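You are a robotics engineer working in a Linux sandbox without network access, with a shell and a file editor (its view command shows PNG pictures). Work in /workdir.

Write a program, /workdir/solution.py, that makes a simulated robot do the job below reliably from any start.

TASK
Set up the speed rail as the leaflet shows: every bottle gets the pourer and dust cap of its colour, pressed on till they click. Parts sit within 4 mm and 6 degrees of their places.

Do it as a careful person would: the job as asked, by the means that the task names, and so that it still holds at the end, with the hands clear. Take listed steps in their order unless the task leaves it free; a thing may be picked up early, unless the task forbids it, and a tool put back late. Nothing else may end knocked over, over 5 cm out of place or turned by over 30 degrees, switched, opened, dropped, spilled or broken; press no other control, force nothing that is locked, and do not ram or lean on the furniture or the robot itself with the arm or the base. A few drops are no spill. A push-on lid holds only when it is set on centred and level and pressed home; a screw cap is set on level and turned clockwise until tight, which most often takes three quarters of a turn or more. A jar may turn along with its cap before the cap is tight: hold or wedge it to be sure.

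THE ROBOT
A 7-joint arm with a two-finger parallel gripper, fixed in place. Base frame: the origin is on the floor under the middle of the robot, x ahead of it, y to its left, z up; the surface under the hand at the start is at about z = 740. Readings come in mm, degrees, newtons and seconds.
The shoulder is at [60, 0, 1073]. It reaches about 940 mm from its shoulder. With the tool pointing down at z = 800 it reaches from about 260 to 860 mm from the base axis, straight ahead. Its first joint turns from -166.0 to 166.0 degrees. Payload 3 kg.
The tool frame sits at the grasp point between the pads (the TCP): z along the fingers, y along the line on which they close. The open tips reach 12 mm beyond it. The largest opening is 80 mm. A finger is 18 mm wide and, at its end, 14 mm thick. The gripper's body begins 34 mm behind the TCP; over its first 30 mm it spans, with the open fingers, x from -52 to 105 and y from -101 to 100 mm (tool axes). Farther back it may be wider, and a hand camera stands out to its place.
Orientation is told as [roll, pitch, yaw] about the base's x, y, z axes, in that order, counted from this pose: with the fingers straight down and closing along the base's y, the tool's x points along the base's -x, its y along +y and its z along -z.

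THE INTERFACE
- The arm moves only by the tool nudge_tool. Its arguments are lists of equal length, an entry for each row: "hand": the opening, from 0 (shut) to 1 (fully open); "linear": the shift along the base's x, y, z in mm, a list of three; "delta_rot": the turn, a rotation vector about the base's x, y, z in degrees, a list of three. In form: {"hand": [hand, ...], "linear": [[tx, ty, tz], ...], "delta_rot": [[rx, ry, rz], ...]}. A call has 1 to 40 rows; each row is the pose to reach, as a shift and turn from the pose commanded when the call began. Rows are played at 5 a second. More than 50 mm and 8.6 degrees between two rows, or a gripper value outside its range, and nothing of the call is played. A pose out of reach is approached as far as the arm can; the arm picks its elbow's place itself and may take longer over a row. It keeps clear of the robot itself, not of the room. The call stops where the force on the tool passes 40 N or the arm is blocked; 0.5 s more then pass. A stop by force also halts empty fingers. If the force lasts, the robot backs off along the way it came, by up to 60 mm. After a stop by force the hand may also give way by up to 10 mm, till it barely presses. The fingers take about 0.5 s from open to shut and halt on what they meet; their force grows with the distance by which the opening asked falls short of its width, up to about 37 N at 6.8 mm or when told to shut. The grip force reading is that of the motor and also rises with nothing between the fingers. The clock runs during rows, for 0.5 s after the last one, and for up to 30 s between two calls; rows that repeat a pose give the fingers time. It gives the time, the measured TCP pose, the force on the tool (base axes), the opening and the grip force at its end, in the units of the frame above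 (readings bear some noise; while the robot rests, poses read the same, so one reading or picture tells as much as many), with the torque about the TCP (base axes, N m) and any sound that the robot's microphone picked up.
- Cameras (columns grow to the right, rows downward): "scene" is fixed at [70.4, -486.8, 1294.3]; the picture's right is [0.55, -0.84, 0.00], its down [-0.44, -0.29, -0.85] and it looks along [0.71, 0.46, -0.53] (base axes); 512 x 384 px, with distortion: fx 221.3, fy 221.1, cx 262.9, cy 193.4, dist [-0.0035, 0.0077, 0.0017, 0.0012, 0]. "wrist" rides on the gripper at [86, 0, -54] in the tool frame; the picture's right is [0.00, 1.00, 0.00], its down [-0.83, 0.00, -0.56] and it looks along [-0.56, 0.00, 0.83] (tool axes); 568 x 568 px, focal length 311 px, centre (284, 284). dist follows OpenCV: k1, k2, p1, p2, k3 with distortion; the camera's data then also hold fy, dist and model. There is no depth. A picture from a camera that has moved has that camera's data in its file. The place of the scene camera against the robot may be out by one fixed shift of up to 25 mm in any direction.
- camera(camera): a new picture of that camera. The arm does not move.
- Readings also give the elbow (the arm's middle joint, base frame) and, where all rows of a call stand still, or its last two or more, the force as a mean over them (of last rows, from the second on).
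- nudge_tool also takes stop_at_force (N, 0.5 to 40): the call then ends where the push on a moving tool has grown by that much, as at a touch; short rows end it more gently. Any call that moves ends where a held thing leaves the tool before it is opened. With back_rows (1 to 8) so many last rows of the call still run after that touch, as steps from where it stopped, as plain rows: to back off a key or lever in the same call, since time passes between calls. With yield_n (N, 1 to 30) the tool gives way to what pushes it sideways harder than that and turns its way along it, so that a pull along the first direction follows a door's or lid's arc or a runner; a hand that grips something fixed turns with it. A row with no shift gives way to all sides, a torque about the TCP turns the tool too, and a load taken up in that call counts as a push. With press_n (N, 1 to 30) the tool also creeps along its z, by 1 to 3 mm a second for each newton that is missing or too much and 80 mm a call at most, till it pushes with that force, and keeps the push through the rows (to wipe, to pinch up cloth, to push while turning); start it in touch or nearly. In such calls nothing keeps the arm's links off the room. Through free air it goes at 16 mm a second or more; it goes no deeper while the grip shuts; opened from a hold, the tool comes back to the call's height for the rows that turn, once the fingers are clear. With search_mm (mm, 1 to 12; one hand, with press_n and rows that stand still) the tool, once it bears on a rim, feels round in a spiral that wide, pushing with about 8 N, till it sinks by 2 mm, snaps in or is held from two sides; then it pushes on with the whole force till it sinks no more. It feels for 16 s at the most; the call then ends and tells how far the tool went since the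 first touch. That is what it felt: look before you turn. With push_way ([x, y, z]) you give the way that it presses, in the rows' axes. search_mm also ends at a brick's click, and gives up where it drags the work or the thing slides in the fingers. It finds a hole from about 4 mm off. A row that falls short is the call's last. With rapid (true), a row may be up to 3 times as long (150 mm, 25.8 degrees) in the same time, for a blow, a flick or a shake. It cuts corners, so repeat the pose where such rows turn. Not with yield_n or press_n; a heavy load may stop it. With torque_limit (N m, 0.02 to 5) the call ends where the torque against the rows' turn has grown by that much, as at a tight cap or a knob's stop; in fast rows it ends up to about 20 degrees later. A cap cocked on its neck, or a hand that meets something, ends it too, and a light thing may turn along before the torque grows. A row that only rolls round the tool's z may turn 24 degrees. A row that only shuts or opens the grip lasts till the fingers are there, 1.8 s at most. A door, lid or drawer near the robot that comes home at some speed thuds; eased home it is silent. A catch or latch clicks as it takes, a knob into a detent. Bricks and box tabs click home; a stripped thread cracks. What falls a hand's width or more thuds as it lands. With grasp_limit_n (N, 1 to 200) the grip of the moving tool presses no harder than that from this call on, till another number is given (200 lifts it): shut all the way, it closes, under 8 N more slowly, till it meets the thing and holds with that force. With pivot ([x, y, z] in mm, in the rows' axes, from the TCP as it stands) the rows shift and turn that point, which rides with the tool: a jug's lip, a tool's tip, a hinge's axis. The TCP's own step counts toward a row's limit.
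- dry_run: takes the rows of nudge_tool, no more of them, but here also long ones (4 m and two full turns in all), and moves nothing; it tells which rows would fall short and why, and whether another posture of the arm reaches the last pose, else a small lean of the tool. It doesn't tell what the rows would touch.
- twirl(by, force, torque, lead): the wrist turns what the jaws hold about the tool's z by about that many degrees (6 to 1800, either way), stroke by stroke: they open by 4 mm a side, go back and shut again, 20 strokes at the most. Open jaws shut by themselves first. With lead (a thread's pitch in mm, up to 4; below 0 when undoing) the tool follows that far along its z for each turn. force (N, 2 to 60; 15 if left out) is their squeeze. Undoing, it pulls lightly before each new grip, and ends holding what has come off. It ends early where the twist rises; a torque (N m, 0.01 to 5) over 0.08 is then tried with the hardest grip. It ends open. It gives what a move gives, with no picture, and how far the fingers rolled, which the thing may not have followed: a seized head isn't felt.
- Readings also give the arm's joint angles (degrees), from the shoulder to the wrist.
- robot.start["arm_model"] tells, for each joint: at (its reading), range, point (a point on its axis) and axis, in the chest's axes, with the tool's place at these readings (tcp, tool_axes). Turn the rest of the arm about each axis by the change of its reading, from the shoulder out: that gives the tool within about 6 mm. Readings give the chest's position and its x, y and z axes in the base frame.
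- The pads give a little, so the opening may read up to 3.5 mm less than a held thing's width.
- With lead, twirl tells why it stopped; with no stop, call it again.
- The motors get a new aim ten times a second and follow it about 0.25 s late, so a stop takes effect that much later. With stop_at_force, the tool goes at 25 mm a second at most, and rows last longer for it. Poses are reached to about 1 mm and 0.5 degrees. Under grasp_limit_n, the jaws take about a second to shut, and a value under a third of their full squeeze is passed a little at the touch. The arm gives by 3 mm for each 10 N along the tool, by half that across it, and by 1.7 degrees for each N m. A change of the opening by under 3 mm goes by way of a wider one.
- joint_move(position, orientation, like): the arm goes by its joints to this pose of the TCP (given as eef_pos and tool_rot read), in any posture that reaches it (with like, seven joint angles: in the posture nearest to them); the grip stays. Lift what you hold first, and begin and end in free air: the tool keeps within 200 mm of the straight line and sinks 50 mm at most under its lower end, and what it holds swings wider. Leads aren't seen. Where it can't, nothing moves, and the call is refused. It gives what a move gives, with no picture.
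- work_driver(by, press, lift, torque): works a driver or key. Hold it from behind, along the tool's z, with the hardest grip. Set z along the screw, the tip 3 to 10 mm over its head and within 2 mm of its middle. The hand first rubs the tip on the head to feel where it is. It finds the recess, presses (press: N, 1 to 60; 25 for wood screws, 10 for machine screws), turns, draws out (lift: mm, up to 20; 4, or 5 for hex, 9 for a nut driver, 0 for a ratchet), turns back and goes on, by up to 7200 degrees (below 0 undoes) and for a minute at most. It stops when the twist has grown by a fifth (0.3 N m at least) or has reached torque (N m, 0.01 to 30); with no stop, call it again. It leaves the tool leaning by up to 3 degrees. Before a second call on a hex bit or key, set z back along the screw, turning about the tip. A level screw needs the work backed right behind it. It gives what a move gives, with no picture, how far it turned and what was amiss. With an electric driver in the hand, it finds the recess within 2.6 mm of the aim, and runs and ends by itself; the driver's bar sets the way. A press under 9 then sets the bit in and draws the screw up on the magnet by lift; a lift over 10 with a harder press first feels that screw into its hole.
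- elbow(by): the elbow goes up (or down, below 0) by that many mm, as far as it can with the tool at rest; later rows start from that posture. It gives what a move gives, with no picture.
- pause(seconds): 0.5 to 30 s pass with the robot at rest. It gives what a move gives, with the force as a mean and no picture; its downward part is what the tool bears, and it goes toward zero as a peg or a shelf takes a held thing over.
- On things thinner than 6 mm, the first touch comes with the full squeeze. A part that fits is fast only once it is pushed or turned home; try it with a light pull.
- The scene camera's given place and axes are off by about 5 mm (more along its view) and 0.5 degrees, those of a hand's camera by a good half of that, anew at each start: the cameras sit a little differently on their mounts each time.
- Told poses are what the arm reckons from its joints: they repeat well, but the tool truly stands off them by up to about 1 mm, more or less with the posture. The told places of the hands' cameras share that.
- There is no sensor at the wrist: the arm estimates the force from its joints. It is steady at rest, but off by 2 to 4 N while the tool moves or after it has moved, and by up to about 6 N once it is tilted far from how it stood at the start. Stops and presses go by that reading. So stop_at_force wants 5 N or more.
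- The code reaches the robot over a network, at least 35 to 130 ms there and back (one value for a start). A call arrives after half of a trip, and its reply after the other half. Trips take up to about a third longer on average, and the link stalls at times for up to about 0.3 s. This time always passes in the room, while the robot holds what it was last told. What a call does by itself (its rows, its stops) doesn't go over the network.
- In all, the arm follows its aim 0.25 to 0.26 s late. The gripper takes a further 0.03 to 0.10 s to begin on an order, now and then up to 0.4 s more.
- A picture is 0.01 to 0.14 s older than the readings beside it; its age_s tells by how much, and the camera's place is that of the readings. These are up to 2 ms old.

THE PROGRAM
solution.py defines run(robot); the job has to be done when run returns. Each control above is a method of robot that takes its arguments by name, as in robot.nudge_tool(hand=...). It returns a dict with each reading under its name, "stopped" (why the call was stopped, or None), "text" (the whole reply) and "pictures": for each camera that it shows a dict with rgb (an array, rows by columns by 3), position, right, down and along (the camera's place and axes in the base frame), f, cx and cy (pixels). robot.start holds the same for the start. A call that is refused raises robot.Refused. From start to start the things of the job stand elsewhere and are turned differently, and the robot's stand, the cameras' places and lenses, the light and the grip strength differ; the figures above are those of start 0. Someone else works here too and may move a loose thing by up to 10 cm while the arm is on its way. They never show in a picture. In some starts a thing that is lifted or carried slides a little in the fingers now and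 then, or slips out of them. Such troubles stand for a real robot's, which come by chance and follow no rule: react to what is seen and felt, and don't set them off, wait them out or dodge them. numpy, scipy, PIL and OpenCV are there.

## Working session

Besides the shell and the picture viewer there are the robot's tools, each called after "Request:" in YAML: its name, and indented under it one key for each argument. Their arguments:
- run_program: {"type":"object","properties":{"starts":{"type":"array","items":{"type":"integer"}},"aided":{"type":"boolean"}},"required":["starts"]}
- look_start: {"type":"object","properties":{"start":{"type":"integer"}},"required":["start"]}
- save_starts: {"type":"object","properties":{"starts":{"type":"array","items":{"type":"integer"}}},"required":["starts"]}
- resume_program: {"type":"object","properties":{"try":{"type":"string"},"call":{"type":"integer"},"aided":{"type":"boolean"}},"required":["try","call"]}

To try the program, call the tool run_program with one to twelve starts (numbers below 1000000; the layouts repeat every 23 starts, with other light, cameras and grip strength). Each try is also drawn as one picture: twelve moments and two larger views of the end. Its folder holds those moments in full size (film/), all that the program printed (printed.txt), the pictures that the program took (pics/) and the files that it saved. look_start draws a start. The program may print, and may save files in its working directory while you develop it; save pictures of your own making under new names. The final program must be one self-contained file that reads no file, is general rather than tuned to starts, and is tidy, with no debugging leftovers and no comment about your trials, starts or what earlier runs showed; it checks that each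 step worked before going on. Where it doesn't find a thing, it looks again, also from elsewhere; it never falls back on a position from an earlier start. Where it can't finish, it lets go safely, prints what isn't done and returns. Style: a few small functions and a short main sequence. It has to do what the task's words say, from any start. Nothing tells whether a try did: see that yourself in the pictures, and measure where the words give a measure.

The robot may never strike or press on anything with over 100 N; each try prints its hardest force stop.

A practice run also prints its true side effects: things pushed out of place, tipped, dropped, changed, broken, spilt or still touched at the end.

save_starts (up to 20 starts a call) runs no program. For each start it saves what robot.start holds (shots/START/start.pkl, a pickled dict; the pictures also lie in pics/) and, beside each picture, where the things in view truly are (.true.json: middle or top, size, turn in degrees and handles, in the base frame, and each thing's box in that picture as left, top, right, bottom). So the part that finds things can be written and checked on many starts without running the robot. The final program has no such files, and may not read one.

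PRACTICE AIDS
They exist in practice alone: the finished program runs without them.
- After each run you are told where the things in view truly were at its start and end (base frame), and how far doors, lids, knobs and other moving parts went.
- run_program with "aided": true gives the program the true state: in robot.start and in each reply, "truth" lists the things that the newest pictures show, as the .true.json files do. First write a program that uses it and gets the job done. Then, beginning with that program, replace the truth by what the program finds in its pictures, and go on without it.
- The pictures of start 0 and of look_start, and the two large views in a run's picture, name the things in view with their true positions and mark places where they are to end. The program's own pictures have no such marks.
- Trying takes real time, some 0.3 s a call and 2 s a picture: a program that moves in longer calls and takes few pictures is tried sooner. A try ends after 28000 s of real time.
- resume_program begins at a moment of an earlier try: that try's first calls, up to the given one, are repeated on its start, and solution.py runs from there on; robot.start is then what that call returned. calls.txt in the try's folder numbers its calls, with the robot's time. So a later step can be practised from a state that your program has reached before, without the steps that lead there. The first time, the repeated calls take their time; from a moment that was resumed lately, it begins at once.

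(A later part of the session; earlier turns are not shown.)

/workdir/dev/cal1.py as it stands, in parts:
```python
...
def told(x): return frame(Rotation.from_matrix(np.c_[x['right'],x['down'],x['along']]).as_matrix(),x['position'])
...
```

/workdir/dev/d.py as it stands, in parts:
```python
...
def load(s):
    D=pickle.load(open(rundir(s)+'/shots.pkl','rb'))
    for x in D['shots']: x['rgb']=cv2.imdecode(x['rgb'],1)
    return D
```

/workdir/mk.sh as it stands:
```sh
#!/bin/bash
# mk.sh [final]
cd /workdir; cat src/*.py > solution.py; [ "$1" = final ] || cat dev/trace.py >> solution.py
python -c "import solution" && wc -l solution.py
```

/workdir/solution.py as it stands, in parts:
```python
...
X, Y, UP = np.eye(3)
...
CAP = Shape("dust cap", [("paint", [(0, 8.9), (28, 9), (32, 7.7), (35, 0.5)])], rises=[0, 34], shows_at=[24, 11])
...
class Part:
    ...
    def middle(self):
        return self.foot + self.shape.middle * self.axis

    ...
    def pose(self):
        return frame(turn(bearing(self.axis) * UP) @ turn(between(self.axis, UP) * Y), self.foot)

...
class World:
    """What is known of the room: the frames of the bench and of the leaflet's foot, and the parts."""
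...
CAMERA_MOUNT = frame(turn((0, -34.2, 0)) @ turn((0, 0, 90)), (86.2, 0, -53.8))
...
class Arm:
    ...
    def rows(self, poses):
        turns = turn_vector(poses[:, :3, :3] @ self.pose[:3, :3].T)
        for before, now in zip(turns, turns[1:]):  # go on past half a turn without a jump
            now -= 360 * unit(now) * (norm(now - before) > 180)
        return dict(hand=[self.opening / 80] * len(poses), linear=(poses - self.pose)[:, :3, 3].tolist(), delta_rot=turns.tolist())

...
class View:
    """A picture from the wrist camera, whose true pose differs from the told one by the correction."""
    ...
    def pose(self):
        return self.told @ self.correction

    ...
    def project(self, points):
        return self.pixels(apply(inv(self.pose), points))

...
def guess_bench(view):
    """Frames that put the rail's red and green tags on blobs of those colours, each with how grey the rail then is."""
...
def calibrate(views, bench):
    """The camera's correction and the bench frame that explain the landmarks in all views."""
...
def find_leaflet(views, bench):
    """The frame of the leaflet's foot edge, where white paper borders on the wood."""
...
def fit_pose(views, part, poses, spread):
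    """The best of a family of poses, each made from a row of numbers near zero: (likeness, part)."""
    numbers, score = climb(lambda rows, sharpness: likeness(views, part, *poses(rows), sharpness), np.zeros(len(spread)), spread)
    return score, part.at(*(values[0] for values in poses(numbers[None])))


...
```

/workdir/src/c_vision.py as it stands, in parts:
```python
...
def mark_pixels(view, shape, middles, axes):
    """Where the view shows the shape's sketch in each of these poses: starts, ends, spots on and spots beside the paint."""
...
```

Request:
run_program:
  starts: [23002,23004,23008,23009,23014,23019]
  aided: false

```text
start 23002: the program ran to its end; ended at 1632 s after 1045 calls; force stops 0; side effects: none; picture: runs/026_start23002/film.png
truly, at the start (base frame, mm): small rum bottle middle [780.0, -384.0, 766.0], turned 3.0 degrees; small pineapple bottle middle [597.0, 411.0, 822.0], turned -48.0 degrees; small syrup bottle middle [885.0, -197.0, 765.0], turned -88.0 degrees; small bitter bottle middle [451.0, 304.0, 812.0], turned -33.0 degrees; small lime bottle middle [639.0, 505.0, 812.0], turned 177.0 degrees; short jigger middle [762.0, -43.0, 791.0], turned -135.0 degrees; black pourer middle [766.0, 65.0, 780.0], turned -44.0 degrees; black dust cap middle [578.0, 106.0, 768.0], turned 56.0 degrees; yellow pourer middle [704.0, 441.0, 780.0], turned -109.0 degrees; yellow dust cap middle [688.0, -314.0, 758.0], turned 156.0 degrees; white pourer middle [461.0, 232.0, 770.0], turned 176.0 degrees; white dust cap middle [471.0, 93.0, 758.0], turned 60.0 degrees; red pourer middle [805.0, 357.0, 770.0], turned 140.0 degrees; red dust cap middle [474.0, -177.0, 749.0], turned 89.0 degrees; green pourer middle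 [683.0, 336.0, 780.0], turned -94.0 degrees; green dust cap middle [632.0, -219.0, 768.0], turned -43.0 degrees
truly, at the end (base frame, mm): small rum bottle middle [664.0, 255.0, 830.0], turned -88.0 degrees; small pineapple bottle middle [665.0, 183.0, 830.0], turned -91.0 degrees; small syrup bottle middle [664.0, 111.0, 830.0], turned -91.0 degrees; small bitter bottle middle [663.0, 39.0, 830.0], turned -90.0 degrees; small lime bottle middle [663.0, -33.0, 830.0], turned -90.0 degrees; short jigger middle [664.0, -99.0, 799.0], turned 151.0 degrees; black pourer middle [664.0, 255.0, 912.0], turned 18.0 degrees; black dust cap middle [664.0, 255.0, 932.0], turned 72.0 degrees; yellow pourer middle [665.0, 183.0, 912.0], turned -96.0 degrees; yellow dust cap middle [665.0, 183.0, 932.0], turned -128.0 degrees; white pourer middle [664.0, 111.0, 912.0], turned -163.0 degrees; white dust cap middle [664.0, 111.0, 932.0], turned 85.0 degrees; red pourer middle [663.0, 39.0, 912.0], turned -113.0 degrees; red dust cap middle [663.0, 39.0, 932.0], turned -53.0 degrees; green pourer middle [663.0, -33.0, 912.0], turned 96.0 degrees; green dust cap middle [663.0, -33.0, 932.0], turned -23.0 degrees
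Trying again: the red pourer slipped from the fingers.
Trying again: the yellow dust cap slipped from the fingers.
The speed rail is set up.

start 23004: the program ran to its end; ended at 1129 s after 815 calls; force stops 0; side effects: none; picture: runs/026_start23004/film.png
truly, at the start (base frame, mm): small rum bottle middle [660.0, -629.0, 812.0], turned 2.0 degrees; small pineapple bottle middle [749.0, -183.0, 822.0], turned -107.0 degrees; small syrup bottle middle [549.0, -565.0, 822.0], turned -99.0 degrees; small bitter bottle middle [688.0, 136.0, 822.0], turned 19.0 degrees; small lime bottle middle [814.0, 78.0, 812.0], turned 136.0 degrees; short jigger middle [458.0, -412.0, 781.0], turned -119.0 degrees; black pourer middle [735.0, 35.0, 780.0], turned -33.0 degrees; black dust cap middle [471.0, -222.0, 758.0], turned -103.0 degrees; yellow pourer middle [566.0, 58.0, 780.0], turned -18.0 degrees; yellow dust cap middle [796.0, -464.0, 758.0], turned 21.0 degrees; white pourer middle [483.0, 89.0, 770.0], turned 42.0 degrees; white dust cap middle [680.0, -491.0, 768.0], turned 24.0 degrees; red pourer middle [458.0, -311.0, 770.0], turned -155.0 degrees; red dust cap middle [515.0, -263.0, 768.0], turned -133.0 degrees; green pourer middle [438.0, -46.0, 770.0], turned -57.0 degrees; green dust cap middle [570.0, -117.0, 768.0], turned -53.0 degrees
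truly, at the end (base frame, mm): small rum bottle middle [665.0, -45.0, 830.0], turned -88.0 degrees; small pineapple bottle middle [664.0, -115.0, 830.0], turned -89.0 degrees; small syrup bottle middle [664.0, -189.0, 830.0], turned -90.0 degrees; small bitter bottle middle [665.0, -260.0, 830.0], turned -90.0 degrees; small lime bottle middle [664.0, -332.0, 830.0], turned -90.0 degrees; short jigger middle [665.0, -399.0, 799.0], turned -132.0 degrees; black pourer middle [665.0, -45.0, 912.0], turned -41.0 degrees; black dust cap middle [665.0, -45.0, 932.0], turned -107.0 degrees; yellow pourer middle [664.0, -115.0, 912.0], turned -78.0 degrees; yellow dust cap middle [664.0, -115.0, 932.0], turned -122.0 degrees; white pourer middle [664.0, -189.0, 912.0], turned -23.0 degrees; white dust cap middle [664.0, -189.0, 932.0], turned -47.0 degrees; red pourer middle [665.0, -260.0, 912.0], turned -162.0 degrees; red dust cap middle [665.0, -260.0, 932.0], turned -142.0 degrees; green pourer middle [664.0, -332.0, 912.0], turned -105.0 degrees; green dust cap middle [664.0, -332.0, 932.0], turned -85.0 degrees
The speed rail is set up.

start 23008: the program ran to its end; ended at 1297 s after 877 calls; force stops 0; side effects: none; picture: runs/026_start23008/film.png
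truly, at the start (base frame, mm): small rum bottle middle [660.0, -256.0, 822.0], turned 41.0 degrees; small pineapple bottle middle [692.0, 569.0, 766.0], turned -2.0 degrees; small syrup bottle middle [535.0, -255.0, 822.0], turned 74.0 degrees; small bitter bottle middle [781.0, 434.0, 822.0], turned -119.0 degrees; small lime bottle middle [697.0, 355.0, 822.0], turned -54.0 degrees; short jigger middle [743.0, 15.0, 791.0], turned -162.0 degrees; black pourer middle [629.0, 387.0, 780.0], turned 16.0 degrees; black dust cap middle [579.0, -163.0, 768.0], turned 111.0 degrees; yellow pourer middle [480.0, 373.0, 770.0], turned 50.0 degrees; yellow dust cap middle [746.0, -341.0, 758.0], turned 46.0 degrees; white pourer middle [478.0, 293.0, 770.0], turned -110.0 degrees; white dust cap middle [777.0, 173.0, 768.0], turned 142.0 degrees; red pourer middle [587.0, 117.0, 767.0], turned 74.0 degrees; red dust cap middle [706.0, -341.0, 758.0], turned 41.0 degrees; green pourer middle [616.0, 490.0, 770.0], turned -126.0 degrees; green dust cap middle [448.0, 4.0, 758.0], turned -55.0 degrees
truly, at the end (base frame, mm): small rum bottle middle [663.0, 255.0, 830.0], turned -87.0 degrees; small pineapple bottle middle [663.0, 183.0, 830.0], turned -91.0 degrees; small syrup bottle middle [663.0, 111.0, 830.0], turned -92.0 degrees; small bitter bottle middle [664.0, 39.0, 830.0], turned -90.0 degrees; small lime bottle middle [663.0, -33.0, 830.0], turned -91.0 degrees; short jigger middle [665.0, -99.0, 799.0], turned 95.0 degrees; black pourer middle [663.0, 255.0, 912.0], turned -15.0 degrees; black dust cap middle [663.0, 255.0, 932.0], turned 136.0 degrees; yellow pourer middle [663.0, 183.0, 912.0], turned -37.0 degrees; yellow dust cap middle [663.0, 183.0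, 932.0], turned 102.0 degrees; white pourer middle [663.0, 111.0, 912.0], turned -67.0 degrees; white dust cap middle [663.0, 111.0, 932.0], turned 162.0 degrees; red pourer middle [664.0, 39.0, 912.0], turned 120.0 degrees; red dust cap middle [664.0, 39.0, 932.0], turned 74.0 degrees; green pourer middle [663.0, -33.0, 912.0], turned 140.0 degrees; green dust cap middle [663.0, -33.0, 932.0], turned -61.0 degrees
The speed rail is set up.

start 23009: the program ran to its end; ended at 1454 s after 983 calls; force stops 1, the hardest at 40 N; side effects: none; picture: runs/026_start23009/film.png
truly, at the start (base frame, mm): small rum bottle middle [930.0, 21.0, 765.0], turned -123.0 degrees; small pineapple bottle middle [439.0, 189.0, 765.0], turned -43.0 degrees; small syrup bottle middle [812.0, 194.0, 822.0], turned -36.0 degrees; small bitter bottle middle [271.0, 525.0, 822.0], turned -82.0 degrees; small lime bottle middle [492.0, 725.0, 812.0], turned 145.0 degrees; short jigger middle [732.0, 408.0, 791.0], turned -102.0 degrees; black pourer middle [602.0, 545.0, 780.0], turned 124.0 degrees; black dust cap middle [680.0, 33.0, 758.0], turned -176.0 degrees; yellow pourer middle [327.0, 669.0, 770.0], turned -53.0 degrees; yellow dust cap middle [738.0, 117.0, 768.0], turned -92.0 degrees; white pourer middle [663.0, 478.0, 780.0], turned 68.0 degrees; white dust cap middle [527.0, 307.0, 768.0], turned -131.0 degrees; red pourer middle [617.0, 247.0, 780.0], turned 77.0 degrees; green pourer middle [311.0, 402.0, 770.0], turned -69.0 degrees; green dust cap middle [802.0, 304.0, 768.0], turned -99.0 degrees
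truly, at the end (base frame, mm): small rum bottle middle [499.0, 507.0, 830.0], turned -47.0 degrees; small pineapple bottle middle [551.0, 457.0, 830.0], turned -46.0 degrees; small syrup bottle middle [602.0, 406.0, 830.0], turned -45.0 degrees; small bitter bottle middle [653.0, 355.0, 830.0], turned -43.0 degrees; small lime bottle middle [704.0, 305.0, 830.0], turned -45.0 degrees; short jigger middle [752.0, 258.0, 799.0], turned -140.0 degrees; black pourer middle [499.0, 507.0, 912.0], turned 94.0 degrees; black dust cap middle [499.0, 507.0, 932.0], turned -137.0 degrees; yellow pourer middle [551.0, 457.0, 912.0], turned -119.0 degrees; yellow dust cap middle [551.0, 457.0, 932.0], turned -89.0 degrees; white pourer middle [602.0, 406.0, 912.0], turned 57.0 degrees; white dust cap middle [602.0, 405.0, 933.0], turned -22.0 degrees; red pourer middle [653.0, 355.0, 912.0], turned 48.0 degrees; red dust cap middle [653.0, 355.0, 932.0], turned 5.0 degrees; green pourer middle [704.0, 305.0, 912.0], turned -137.0 degrees; green dust cap middle [704.0, 305.0, 932.0], turned -95.0 degrees
The speed rail is set up.

start 23014: the program ran to its end; ended at 1470 s after 952 calls; force stops 0; side effects: none; picture: runs/026_start23014/film.png
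truly, at the start (base frame, mm): small rum bottle middle [830.0, -105.0, 812.0], turned -50.0 degrees; small pineapple bottle middle [466.0, 214.0, 812.0], turned 14.0 degrees; small syrup bottle middle [746.0, 16.0, 822.0], turned 3.0 degrees; small bitter bottle middle [576.0, 523.0, 822.0], turned 117.0 degrees; small lime bottle middle [702.0, 479.0, 822.0], turned -62.0 degrees; short jigger middle [603.0, -219.0, 781.0], turned -170.0 degrees; black pourer middle [802.0, 427.0, 770.0], turned 176.0 degrees; black dust cap middle [738.0, 239.0, 768.0], turned -32.0 degrees; yellow pourer middle [676.0, 610.0, 770.0], turned -115.0 degrees; yellow dust cap middle [467.0, -89.0, 758.0], turned 19.0 degrees; white pourer middle [479.0, 500.0, 770.0], turned 146.0 degrees; white dust cap middle [580.0, 163.0, 768.0], turned -22.0 degrees; red pourer middle [455.0, 107.0, 770.0], turned 91.0 degrees; red dust cap middle [731.0, -223.0, 758.0], turned -125.0 degrees; green pourer middle [586.0, 262.0, 767.0], turned -175.0 degrees; green dust cap middle [798.0, 125.0, 759.0], turned 91.0 degrees
truly, at the end (base frame, mm): small rum bottle middle [664.0, 356.0, 830.0], turned -90.0 degrees; small pineapple bottle middle [665.0, 283.0, 830.0], turned -89.0 degrees; small syrup bottle middle [665.0, 212.0, 830.0], turned -92.0 degrees; small bitter bottle middle [665.0, 139.0, 830.0], turned -90.0 degrees; small lime bottle middle [664.0, 66.0, 830.0], turned -90.0 degrees; short jigger middle [665.0, 1.0, 799.0], turned -94.0 degrees; black pourer middle [664.0, 356.0, 912.0], turned 30.0 degrees; black dust cap middle [664.0, 356.0, 932.0], turned -58.0 degrees; yellow pourer middle [665.0, 283.0, 912.0], turned -9.0 degrees; yellow dust cap middle [665.0, 283.0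, 932.0], turned 55.0 degrees; white pourer middle [665.0, 212.0, 912.0], turned -174.0 degrees; white dust cap middle [665.0, 212.0, 932.0], turned -37.0 degrees; red pourer middle [665.0, 139.0, 912.0], turned 122.0 degrees; red dust cap middle [665.0, 139.0, 932.0], turned -50.0 degrees; green pourer middle [664.0, 66.0, 912.0], turned -82.0 degrees; green dust cap middle [664.0, 66.0, 932.0], turned 165.0 degrees
The speed rail is set up.

start 23019: the program ran to its end; ended at 1793 s after 1151 calls; force stops 0; side effects: none; picture: runs/026_start23019/film.png
truly, at the start (base frame, mm): small rum bottle middle [841.0, 123.0, 766.0], turned -136.0 degrees; small pineapple bottle middle [267.0, 450.0, 812.0], turned -64.0 degrees; small syrup bottle middle [570.0, 286.0, 822.0], turned 78.0 degrees; small bitter bottle middle [173.0, 548.0, 812.0], turned -159.0 degrees; small lime bottle middle [265.0, 688.0, 822.0], turned 120.0 degrees; short jigger middle [837.0, 423.0, 760.0], turned -45.0 degrees; black pourer middle [352.0, 379.0, 755.0], turned -40.0 degrees; black dust cap middle [703.0, 253.0, 768.0], turned 7.0 degrees; yellow pourer middle [199.0, 648.0, 780.0], turned 148.0 degrees; yellow dust cap middle [733.0, 217.0, 768.0], turned 50.0 degrees; white pourer middle [540.0, 571.0, 780.0], turned -111.0 degrees; white dust cap middle [406.0, 308.0, 758.0], turned -9.0 degrees; red pourer middle [450.0, 693.0, 780.0], turned 51.0 degrees; red dust cap middle [477.0, 245.0, 758.0], turned 149.0 degrees; green pourer middle [448.0, 428.0, 780.0], turned -121.0 degrees; green dust cap middle [651.0, 470.0, 768.0], turned -114.0 degrees
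truly, at the end (base frame, mm): small rum bottle middle [395.0, 614.0, 830.0], turned -44.0 degrees; small pineapple bottle middle [446.0, 564.0, 830.0], turned -44.0 degrees; small syrup bottle middle [498.0, 512.0, 830.0], turned -45.0 degrees; small bitter bottle middle [548.0, 462.0, 830.0], turned -45.0 degrees; small lime bottle middle [598.0, 410.0, 830.0], turned -44.0 degrees; short jigger middle [647.0, 363.0, 799.0], turned 54.0 degrees; black pourer middle [395.0, 614.0, 912.0], turned 114.0 degrees; black dust cap middle [395.0, 614.0, 932.0], turned 37.0 degrees; yellow pourer middle [446.0, 564.0, 912.0], turned 157.0 degrees; yellow dust cap middle [446.0, 564.0, 932.0], turned 62.0 degrees; white pourer middle [498.0, 512.0, 912.0], turned -89.0 degrees; white dust cap middle [498.0, 512.0, 932.0], turned 29.0 degrees; red pourer middle [548.0, 462.0, 912.0], turned -11.0 degrees; red dust cap middle [548.0, 462.0, 932.0], turned 58.0 degrees; green pourer middle [598.0, 410.0, 912.0], turned -150.0 degrees; green dust cap middle [598.0, 410.0, 932.0], turned -141.0 degrees
Trying again: the black dust cap slipped from the fingers.
Trying again: the red dust cap slipped from the fingers.
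The speed rail is set up.
```

```bash
cd /workdir; ls runs/026_start23009 runs/026_start23009/pics | head -20; ls runs/026_start23009/pics | wc -l; tail -175 runs/026_start23009/calls.txt | awk '{printf "%s:%s:%s ", $1,$2,substr($4,1,3)} END {print ""}'; grep -h "check_seat = .*dust cap" runs/023_start*/log.txt | sed -E 's/.*check_seat = //' | head -12
```

```text
runs/026_start23009:
calls.txt
film
film.png
pics
printed.txt
solution.py

runs/026_start23009/pics:
000_scene.json
000_scene.png
000_wrist.json
000_wrist.png
003_wrist.json
003_wrist.png
007_wrist.json
007_wrist.png
010_wrist.json
010_wrist.png
014_wrist.json
462
809:1186.4:nud 810:1186.5:cam 811:1186.7:dry 812:1193.2:nud 813:1193.2:cam 814:1197.3:nud 815:1199.1:nud 816:1201.2:nud 817:1201.5:dry 818:1203.5:nud 819:1204.8:nud 820:1204.9:cam 821:1205.0:dry 822:1206.7:nud 823:1206.8:cam 824:1206.9:dry 825:1208.5:nud 826:1208.5:cam 827:1208.9:dry 828:1210.5:nud 829:1214.2:nud 830:1214.3:cam 831:1217.1:nud 832:1218.5:nud 833:1220.2:nud 834:1220.4:cam 835:1220.6:dry 836:1228.3:nud 837:1228.4:cam 838:1232.5:nud 839:1233.9:nud 840:1235.7:nud 841:1235.9:dry 842:1239.3:nud 843:1240.8:nud 844:1240.9:cam 845:1241.0:dry 846:1243.4:nud 847:1243.4:cam 848:1243.5:dry 849:1245.9:nud 850:1246.0:cam 851:1246.4:dry 852:1247.9:nud 853:1252.5:nud 854:1252.5:cam 855:1255.3:nud 856:1256.7:nud 857:1258.5:nud 858:1258.5:cam 859:1258.7:dry 860:1265.9:nud 861:1266.0:cam 862:1270.1:nud 863:1271.4:nud 864:1273.2:nud 865:1273.5:dry 866:1276.8:nud 867:1278.2:nud 868:1278.3:cam 869:1278.4:dry 870:1280.7:nud 871:1280.8:cam 872:1280.9:dry 873:1283.2:nud 874:1284.1:elb 875:1284.2:cam 876:1284.8:dry 877:1286.4:nud 878:1289.3:nud 879:1290.5:elb 880:1290.5:cam 881:1293.3:nud 882:1294.7:nud 883:1296.5:nud 884:1296.5:cam 885:1296.7:dry 886:1302.5:nud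 887:1302.5:cam 888:1305.4:nud 889:1313.2:nud 890:1314.8:nud 891:1317.1:nud 892:1318.8:nud 893:1319.1:dry 894:1321.7:nud 895:1323.2:nud 896:1323.3:cam 897:1323.4:dry 898:1325.8:nud 899:1325.8:cam 900:1325.9:dry 901:1328.3:nud 902:1329.3:elb 903:1329.4:cam 904:1330.0:dry 905:1331.3:nud 906:1335.9:nud 907:1335.9:cam 908:1338.7:nud 909:1340.1:nud 910:1341.8:nud 911:1341.9:cam 912:1342.1:dry 913:1350.1:nud 914:1350.2:cam 915:1354.4:nud 916:1355.7:nud 917:1357.6:nud 918:1357.9:dry 919:1359.9:nud 920:1361.5:nud 921:1361.5:cam 922:1361.6:dry 923:1364.0:nud 924:1364.0:cam 925:1364.1:dry 926:1366.5:nud 927:1368.0:elb 928:1368.0:cam 929:1368.4:dry 930:1369.8:nud 931:1373.5:nud 932:1373.6:cam 933:1376.5:nud 934:1377.9:nud 935:1379.7:nud 936:1379.7:cam 937:1379.9:dry 938:1385.5:nud 939:1385.6:cam 940:1389.6:nud 941:1391.0:nud 942:1392.7:nud 943:1393.0:dry 944:1396.6:nud 945:1398.1:nud 946:1398.2:cam 947:1398.3:dry 948:1400.7:nud 949:1400.7:cam 950:1400.8:dry 951:1402.5:nud 952:1402.6:cam 953:1403.2:dry 954:1404.6:nud 955:1408.9:nud 956:1409.0:cam 957:1411.8:nud 958:1413.2:nud 959:1415.0:nud 960:1415.0:cam 961:1415.9:dry 962:1421.2:nud 963:1426.4:nud 964:1427.5:elb 965:1427.5:cam 966:1431.2:nud 967:1432.5:nud 968:1434.3:nud 969:1434.6:dry 970:1439.2:nud 971:1440.5:nud 972:1440.6:cam 973:1440.7:dry 974:1443.5:nud 975:1443.5:cam 976:1443.6:dry 977:1446.6:nud 978:1448.0:elb 979:1448.0:cam 980:1450.0:nud 981:1450.0:dry 982:1453.0:nud 983:1453.8:joi 
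black dust cap True 0.59 [  5.2 175.2 914. ] tilt 0.0 ERR [ 0.6  1.3 -0.5] truetilt 0 yaw 134.0
yellow dust cap True 0.65 [  4.6 103.3 914. ] tilt 0.0 ERR [ 1.2  1.4 -0.5] truetilt 0 yaw 98.0
white dust cap True 0.46 [  5.5  31.4 914. ] tilt 0.0 ERR [ 1.1  1.5 -0.5] truetilt 0 yaw 168.0
red dust cap True 0.65 [  4.2 -41.9 914. ] tilt 0.0 ERR [ 0.9  1.3 -0.5] truetilt 0 yaw 75.0
green dust cap True 0.60 [   5.  -112.3  914. ] tilt 0.0 ERR [ 0.8  0.8 -0.5] truetilt 0 yaw -55.0
black dust cap True 0.64 [  4.7 176.2 914. ] tilt 0.0 ERR [ 0.5  0.3 -0.5] truetilt 0 yaw -138.0
yellow dust cap True 0.69 [  4.1 104.5 915. ] tilt 0.8 ERR [-0.2 -0.   0.5] truetilt 0 yaw -61.0
white dust cap True 0.49 [  0.9  30.5 915.2] tilt 0.3 ERR [-0.2 -0.5  0.7] truetilt 0 yaw -47.0
red dust cap True 0.64 [  2.2 -40.8 915.1] tilt 1.5 ERR [-0.6 -0.3  0.6] truetilt 0 yaw 9.0
green dust cap True 0.62 [   2.8 -112.2  914. ] tilt 0.0 ERR [ 0.2  1.1 -0.5] truetilt 0 yaw -89.0
green dust cap True 0.62 [   4.4 -113.6  914. ] tilt 0.0 ERR [-0.5 -1.2 -0.5] truetilt 0 yaw 165.0
black dust cap True 0.64 [  3.6 175.9 914. ] tilt 0.0 ERR [ 1.2 -0.7 -0.5] truetilt 0 yaw -21.0
```

```bash
cd /workdir && python - <<'E'
import cv2,numpy as np
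d='runs/026_start23009/pics/'
ims=[cv2.imread(d+f'{n}_wrist.png') for n in (880,884,887,896,899,903)]
for im,n in zip(ims,(880,884,887,896,899,903)): cv2.putText(im,str(n),(5,20),0,0.7,(0,255,255),2)
cv2.imwrite('/tmp/m.png',np.vstack([np.hstack(ims[:3]),np.hstack(ims[3:])]))
E
```

```text
[ WARN:0@0.029] global loadsave.cpp:275 findDecoder imread_('runs/026_start23009/pics/887_wrist.png'): can't open/read file: check file path/integrity
[ WARN:0@0.029] global loadsave.cpp:275 findDecoder imread_('runs/026_start23009/pics/896_wrist.png'): can't open/read file: check file path/integrity
[ WARN:0@0.029] global loadsave.cpp:275 findDecoder imread_('runs/026_start23009/pics/899_wrist.png'): can't open/read file: check file path/integrity
[ WARN:0@0.029] global loadsave.cpp:275 findDecoder imread_('runs/026_start23009/pics/903_wrist.png'): can't open/read file: check file path/integrity
Traceback (most recent call last):
  File "<stdin>", line 5, in <module>
ValueError: all the input arrays must have same number of dimensions, but the array at index 0 has 3 dimension(s) and the array at index 2 has 1 dimension(s)
```

View /tmp/m.png

```text
The path /tmp/m.png does not exist. Please provide a valid path.
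```

```bash
cd /workdir && ls runs/026_start23009/pics/*.png | tail -5; ls runs/026_start23009/film; df -h /workdir | tail -1; cat > /tmp/probe.py <<'E'
import numpy as np, cv2
def run(robot):
    def show(tag, r): print(tag, r['t'], r['eef_pos'], 'F', r['wrist_force'], 'w', r['grip_width'], 'heard', r.get('heard'), '|', (r['stopped'] or '')[:120], '|', r['text'].split('\n')[0][:260] if tag=='feel' else '')
    def pic(name): cv2.imwrite(name, robot.camera(camera='wrist')['pictures']['wrist']['rgb'][..., ::-1])
    def down(by, hand=0, step=3.5, **k):
        z = list(np.linspace(0, -by, 2 + int(abs(by) / step))[1:]); z.append(z[-1])
        return robot.nudge_tool(hand=[hand]*len(z), linear=[[0,0,float(v)] for v in z], delta_rot=[[0,0,0]]*len(z), **k)
    r = robot.camera(camera='wrist'); print([t for t in r.get('truth', []) if 'white' in t['name'] or 'syrup' in t['name']])
    pic('p0.png')
    show('lower', down(53, stop_at_force=14)); r = robot.camera(camera='wrist'); print([t for t in r.get('truth', []) if 'white' in t['name'] or 'syrup' in t['name']])
    show('feel', robot.nudge_tool(hand=[0]*6, linear=[[0,0,0]]*6, delta_rot=[[0,0,0]]*6, press_n=16, search_mm=5, push_way=[0,0,-1])); r = robot.camera(camera='wrist'); print([t for t in r.get('truth', []) if 'white' in t['name'] or 'syrup' in t['name']]); pic('p1.png')
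    show('lower2', down(12, stop_at_force=22)); r = robot.camera(camera='wrist'); print([t for t in r.get('truth', []) if 'white' in t['name'] or 'syrup' in t['name']]); pic('p2.png')
    show('open', robot.nudge_tool(hand=[34/80]*3, linear=[[0,0,0]]*3, delta_rot=[[0,0,0]]*3))
    show('rise', down(-45, 34/80, 8)); r = robot.camera(camera='wrist'); print([t for t in r.get('truth', []) if 'white' in t['name'] or 'syrup' in t['name']]); pic('p3.png')
E
cp /tmp/probe.py dev/probe.py; cp /tmp/probe.py solution.py
```

```text
runs/026_start23009/pics/980_wrist.png
runs/026_start23009/pics/984_wrist.png
runs/026_start23009/pics/988_wrist.png
runs/026_start23009/pics/992_wrist.png
runs/026_start23009/pics/995_wrist.png
00_0s.png
01_41s.png
02_83s.png
03_161s.png
04_227s.png
05_323s.png
06_515s.png
07_714s.png
08_929s.png
09_1085s.png
10_1270s.png
11_1454s.png
/dev/vda        252G   16G   67G  19% /
```

Request:
resume_program:
  try: "026_start23009"
  call: 887
  aided: true

```text
start 23009: the program ran to its end; ended at 1320 s after 14 calls; force stops 1, the hardest at 40 N; side effects: none; picture: runs/027_start23009/film.png
truly, at the start (base frame, mm): small rum bottle middle [930.0, 21.0, 765.0], turned -123.0 degrees; small pineapple bottle middle [439.0, 189.0, 765.0], turned -43.0 degrees; small syrup bottle middle [812.0, 194.0, 822.0], turned -36.0 degrees; small bitter bottle middle [271.0, 525.0, 822.0], turned -82.0 degrees; small lime bottle middle [492.0, 725.0, 812.0], turned 145.0 degrees; short jigger middle [732.0, 408.0, 791.0], turned -102.0 degrees; black pourer middle [602.0, 545.0, 780.0], turned 124.0 degrees; black dust cap middle [680.0, 33.0, 758.0], turned -176.0 degrees; yellow pourer middle [327.0, 669.0, 770.0], turned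 -53.0 degrees; yellow dust cap middle [738.0, 117.0, 768.0], turned -92.0 degrees; white pourer middle [663.0, 478.0, 780.0], turned 68.0 degrees; white dust cap middle [527.0, 307.0, 768.0], turned -131.0 degrees; red pourer middle [617.0, 247.0, 780.0], turned 77.0 degrees; green pourer middle [311.0, 402.0, 770.0], turned -69.0 degrees; green dust cap middle [802.0, 304.0, 768.0], turned -99.0 degrees
truly, at the end (base frame, mm): small rum bottle middle [499.0, 507.0, 830.0], turned -47.0 degrees; small pineapple bottle middle [551.0, 457.0, 830.0], turned -46.0 degrees; small syrup bottle middle [602.0, 405.0, 830.0], turned -45.0 degrees; small bitter bottle middle [653.0, 356.0, 830.0], turned -44.0 degrees; small lime bottle middle [704.0, 305.0, 830.0], turned -45.0 degrees; short jigger middle [198.0, 353.0, 781.0], turned -70.0 degrees; black pourer middle [499.0, 507.0, 912.0], turned 94.0 degrees; black dust cap middle [499.0, 507.0, 932.0], turned -137.0 degrees; yellow pourer middle [551.0, 457.0, 912.0], turned -119.0 degrees; yellow dust cap middle [551.0, 457.0, 932.0], turned -89.0 degrees; white pourer middle [602.0, 405.0, 912.0], turned 57.0 degrees; white dust cap middle [602.0, 406.0, 933.0], turned -28.0 degrees; red pourer middle [653.0, 356.0, 912.0], turned 48.0 degrees; red dust cap middle [892.0, 128.0, 768.0], turned -36.0 degrees; green pourer middle [704.0, 305.0, 912.0], turned -137.0 degrees; green dust cap middle [365.0, 293.0, 758.0], turned -66.0 degrees
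p', 'centre': [607.0, 411.0, 977.0], 'size': [18.0, 18.0, 35.0], 'yaw': -17.0, 'tilt': 1, 'foot_top_z': [959.0, 995.0]}]
lower 1305.5 [603.0, 407.7, 964.4] F [0.1, -0.9, -0.7] w 16.6 heard None | stopped in row 11: the force on the tool changed by as much as was asked; the commanded pose now lies on the row's line, | 
[{'name': 'small syrup bottle', 'centre': [602.0, 406.0, 830.0], 'size': [51.0, 51.0, 145.0], 'yaw': -45.0, 'tilt': 0, 'foot_top_z': [758.0, 903.0]}, {'name': 'white pourer', 'centre': [602.0, 406.0, 912.0], 'size': [29.0, 29.0, 60.0], 'yaw': 57.0, 'tilt': 0, 'foot_top_z': [882.0, 942.0]}, {'name': 'white dust cap', 'centre': [607.0, 411.0, 956.0], 'size': [18.0, 18.0, 35.0], 'yaw': -33.0, 'tilt': 21, 'foot_top_z': [935.0, 977.0]}]
feel 1312.9 [603.2, 406.9, 941.8] F [-1.1, -1.6, 1.0] w 16.6 heard None | stopped in row 6: it sank and bears again, or is held from two sides; the commanded pose is now the measured one | t: 1312.9
[{'name': 'small syrup bottle', 'centre': [604.0, 407.0, 831.0], 'size': [51.0, 51.0, 145.0], 'yaw': -45.0, 'tilt': 2, 'foot_top_z': [758.0, 905.0]}, {'name': 'white pourer', 'centre': [606.0, 409.0, 913.0], 'size': [29.0, 29.0, 60.0], 'yaw': 57.0, 'tilt': 2, 'foot_top_z': [882.0, 944.0]}, {'name': 'white dust cap', 'centre': [608.0, 411.0, 934.0], 'size': [18.0, 18.0, 35.0], 'yaw': -32.0, 'tilt': 11, 'foot_top_z': [915.0, 954.0]}]
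lower2 1314.6 [604.6, 408.0, 940.4] F [-1.8, -2.0, 17.0] w 16.6 heard None |  | 
[{'name': 'small syrup bottle', 'centre': [605.0, 408.0, 831.0], 'size': [51.0, 51.0, 145.0], 'yaw': -45.0, 'tilt': 3, 'foot_top_z': [758.0, 905.0]}, {'name': 'white pourer', 'centre': [608.0, 410.0, 913.0], 'size': [29.0, 29.0, 60.0], 'yaw': 57.0, 'tilt': 3, 'foot_top_z': [882.0, 944.0]}, {'name': 'white dust cap', 'centre': [610.0, 412.0, 933.0], 'size': [18.0, 18.0, 35.0], 'yaw': -32.0, 'tilt': 11, 'foot_top_z': [914.0, 953.0]}]
open 1317.5 [604.1, 407.7, 941.9] F [-0.8, -2.2, -0.2] w 33.6 heard None |  | 
rise 1319.5 [603.0, 406.9, 974.6] F [0.1, -0.5, -0.7] w 33.6 heard None |  | 
[{'name': 'small syrup bottle', 'centre': [602.0, 405.0, 830.0], 'size': [51.0, 51.0, 145.0], 'yaw': -45.0, 'tilt': 0, 'foot_top_z': [758.0, 903.0]}, {'name': 'white pourer', 'centre': [602.0, 405.0, 912.0], 'size': [29.0, 29.0, 60.0], 'yaw': 57.0, 'tilt': 0, 'foot_top_z': [882.0, 942.0]}, {'name': 'white dust cap', 'centre': [602.0, 406.0, 933.0], 'size': [18.0, 18.0, 35.0], 'yaw': -28.0, 'tilt': 0, 'foot_top_z': [916.0, 951.0]}]
```

```bash
cd /workdir && ./mk.sh final; python - <<'E'
import cv2,numpy as np,glob,re
d='runs/026_start23009/'
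cams=[int(l.split()[0]) for l in open(d+'calls.txt') if 'camera' in l]
pics=sorted(glob.glob(d+'pics/*_wrist.png'))[1:]
print(len(cams),len(pics))
m=dict(zip(cams,pics))
ns=(880,884,887,896,899,903)
print([m[n] for n in ns])
ims=[cv2.imread(m[n]) for n in ns]
for im,n in zip(ims,ns): cv2.putText(im,str(n),(5,20),0,0.7,(0,255,255),2)
cv2.imwrite('/tmp/m.png',np.vstack([np.hstack(ims[:3]),np.hstack(ims[3:])]))
E
```

```text
1574 solution.py
229 229
['runs/026_start23009/pics/898_wrist.png', 'runs/026_start23009/pics/901_wrist.png', 'runs/026_start23009/pics/904_wrist.png', 'runs/026_start23009/pics/908_wrist.png', 'runs/026_start23009/pics/912_wrist.png', 'runs/026_start23009/pics/915_wrist.png']
```

View /tmp/m.png

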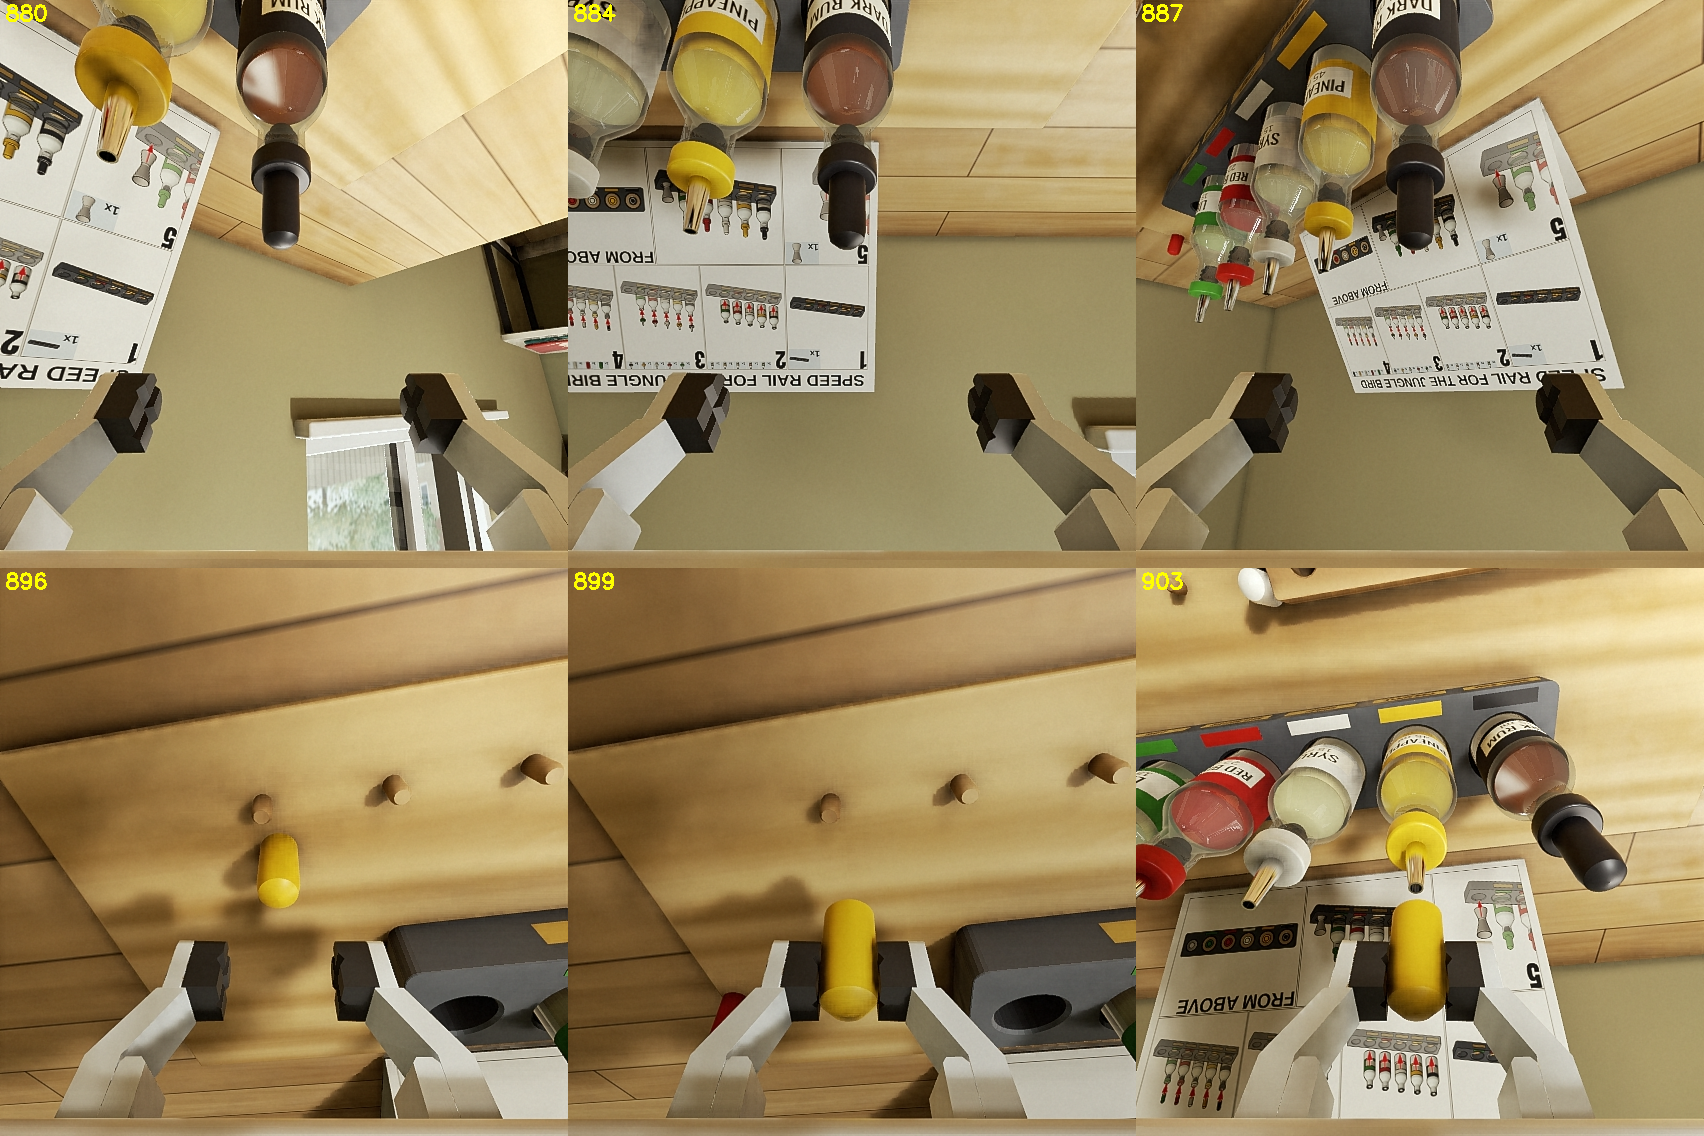

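```bash
cd /workdir && cat > dev/fp.py <<'E'
"""pictures of an untraced run by call number"""
import cv2,numpy as np,glob,os,sys
def picmap(run):
    d=f'/workdir/runs/{run}/'
    cams=[int(l.split()[0]) for l in open(d+'calls.txt') if 'camera' in l]
    pics=sorted(glob.glob(d+'pics/*_wrist.png'),key=lambda p:int(os.path.basename(p).split('_')[0]))[1:]
    return dict(zip(cams,pics))
if __name__=='__main__':
    m=picmap(sys.argv[1]); ns=[int(a) for a in sys.argv[2:]]
    ims=[cv2.imread(m[n]) for n in ns]
    for im,n in zip(ims,ns): cv2.putText(im,str(n),(5,20),0,0.7,(0,255,255),2)
    cv2.imwrite('/tmp/m.png',np.hstack(ims)); print([m[n] for n in ns])
E
python dev/fp.py 026_start23009 880 884 887
```

```text
['/workdir/runs/026_start23009/pics/935_wrist.png', '/workdir/runs/026_start23009/pics/939_wrist.png', '/workdir/runs/026_start23009/pics/942_wrist.png']
```

View /tmp/m.png

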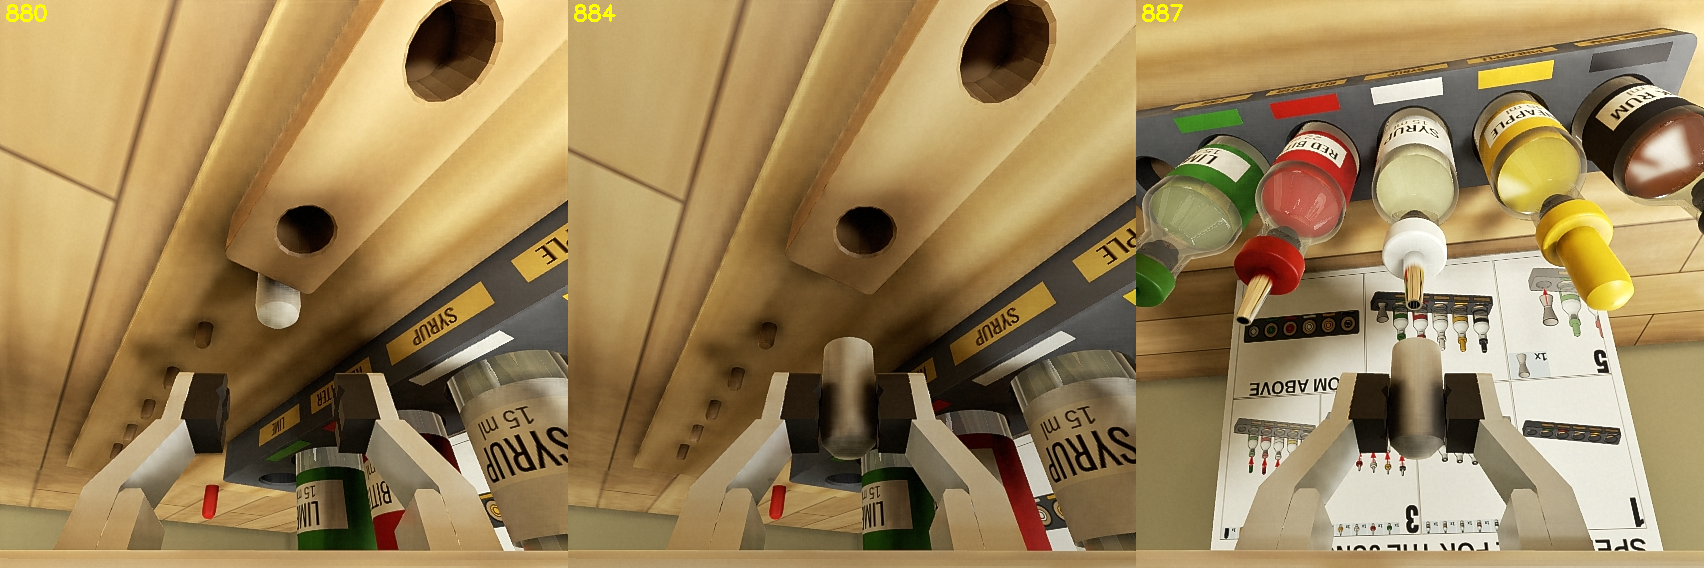

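```bash
cd /workdir && cat runs/026_start23009/pics/935_wrist.json | tr -d '\n ' | cut -c1-500; echo; cat > dev/t_fin.py <<'E'
import sys,json; sys.path[:0]=['/workdir','/workdir/dev']
from solution import *
from fp import picmap
np.set_printoptions(precision=1,suppress=True,linewidth=200)
class Fin:
    def __init__(s,run):
        s.m=picmap(run); s.ns=list(s.m)
        vs=[s.view(n,80,np.eye(4)) for n in s.ns[:23]]
        for v in vs:
            g,b=max(guess_bench(v),key=first,default=(0,None))
            if g>0.7: break
        s.C,s.bench=calibrate(vs,b); s.world=World([],s.bench,find_leaflet([s.view(n) for n in s.ns[:23]],s.bench),0)
    def view(s,n,op=80,C=None):
        p=json.load(open(s.m[n][:-3]+'json')); p['rgb']=cv2.imread(s.m[n])[...,::-1].copy()
        return View(p,s.C if C is None else C,op)
E
cat > /tmp/a.py <<'E'
import sys; sys.path.insert(0,'/workdir/dev')
from t_fin import *
F=Fin('026_start23009'); print(F.bench[:3,3],F.C[:3,3])
true=Part(CAP,'white',np.array([527,307,750.]),UP)
for n in F.ns:
    v=F.view(n); d=norm(v.pose[:3,3]-true.middle); px=v.project(true.middle[None])[0]
    if d<230 and (px>20).all() and (px<548).all():
        s,f=fit_pose([v],true,lambda rows:(true.middle+rows@[X,Y],np.tile(UP,(len(rows),1))),(1.5,1.5))
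        print(n,round(d),px,'%.2f'%s,f.foot-true.foot)
for n in (880,884,887):
    v=F.view(n); t=v.told@inv(CAMERA_MOUNT); print(n,t[:3,3],t[:3,2]*100,t[:3,0]*100)
E
python /tmp/a.py; awk '{d=$2-p; p=$2; if ($4=="nudge_tool" && d<1.05) print $1,$2,d}' runs/026_start23009/calls.txt
```

```text
{"position":[435.3,330.1,859.8],"right":[0.2209,0.9753,0.0024],"down":[0.6987,-0.1599,0.6973],"along":[0.6804,-0.1524,-0.7168],"f":310.9,"cx":284.0,"cy":284.0,"age_s":0.095}

[622.4 382.4   0. ] [1.2 1.5 1.7]
161 188 [478.4  85.7] 0.64 [0.1 1.1 0. ]
185 169 [439.3 118.1] 0.47 [0.4 1.3 0. ]
188 169 [280.2 294.5] 0.68 [1.  1.1 0. ]
191 171 [117.  117.9] 0.59 [0.8 0.9 0. ]
323 207 [248.4 354.3] 0.52 [1.  1.3 0. ]
562 219 [362.4  84.7] 0.36 [-1.4  2.8  0. ]
584 219 [360.5  83.7] 0.34 [-1.9  4.   0. ]
880 130 [274.9 288. ] 0.30 [ 4.1 -0.   0. ]
884 131 [274.4 288.7] 0.01 [6.1 0.8 0. ]
880 [527.2 309.4 821.8] [ 17.   -3.6 -98.5] [-96.   21.8 -17.4]
884 [526.7 309.7 822. ] [ 17.   -3.6 -98.5] [-96.   21.8 -17.4]
887 [602.4 407.7 986.3] [ 13.2  11.1 -98.5] [-77.9 -60.3 -17.2]
434 646.6 0.8
507 765.5 0.8
529 794.3 0.7
530 795.3 1
576 859.3 0.7
622 922.2 0.9
623 922.9 0.7
670 990.1 0.7
691 1019.9 0.8
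```

```bash
cd /workdir && cat > /tmp/a.py <<'E'
import sys; sys.path.insert(0,'/workdir/dev')
from t_fin import *
F=Fin('026_start23009')
true=Part(CAP,'white',np.array([527.8,308.1,750.]),UP)
out=[]
for n in F.ns:
    v=F.view(n); d=norm(v.pose[:3,3]-true.middle); px=v.project(true.middle[None])[0]
    if (n in (185,188,191,323,584,880) or (n>600 and n<880 and d<300)) and (px>10).all() and (px<558).all():
        im=cv2.resize(np.pad(v.rgb[...,::-1],((60,60),(60,60),(0,0)))[int(px[1]):int(px[1])+120,int(px[0]):int(px[0])+120],None,fx=2.5,fy=2.5,interpolation=cv2.INTER_CUBIC)
        for p in mark_pixels(v,CAP,true.middle[None],UP[None])[0][0]: cv2.circle(im,tuple(int(a) for a in (p-px.astype(int)+60.5)*2.5),1,(255,0,0),-1)
        cv2.putText(im,str(n),(5,20),0,0.7,(0,255,255),2); out.append(im)
out=out[:5]+out[5:][-5:]
out+=[0*out[0]]*(-len(out)%5)
cv2.imwrite('/tmp/m.png',np.vstack([np.hstack(out[i:i+5]) for i in range(0,len(out),5)]))
E
python /tmp/a.py
```

```text
(no output)
```

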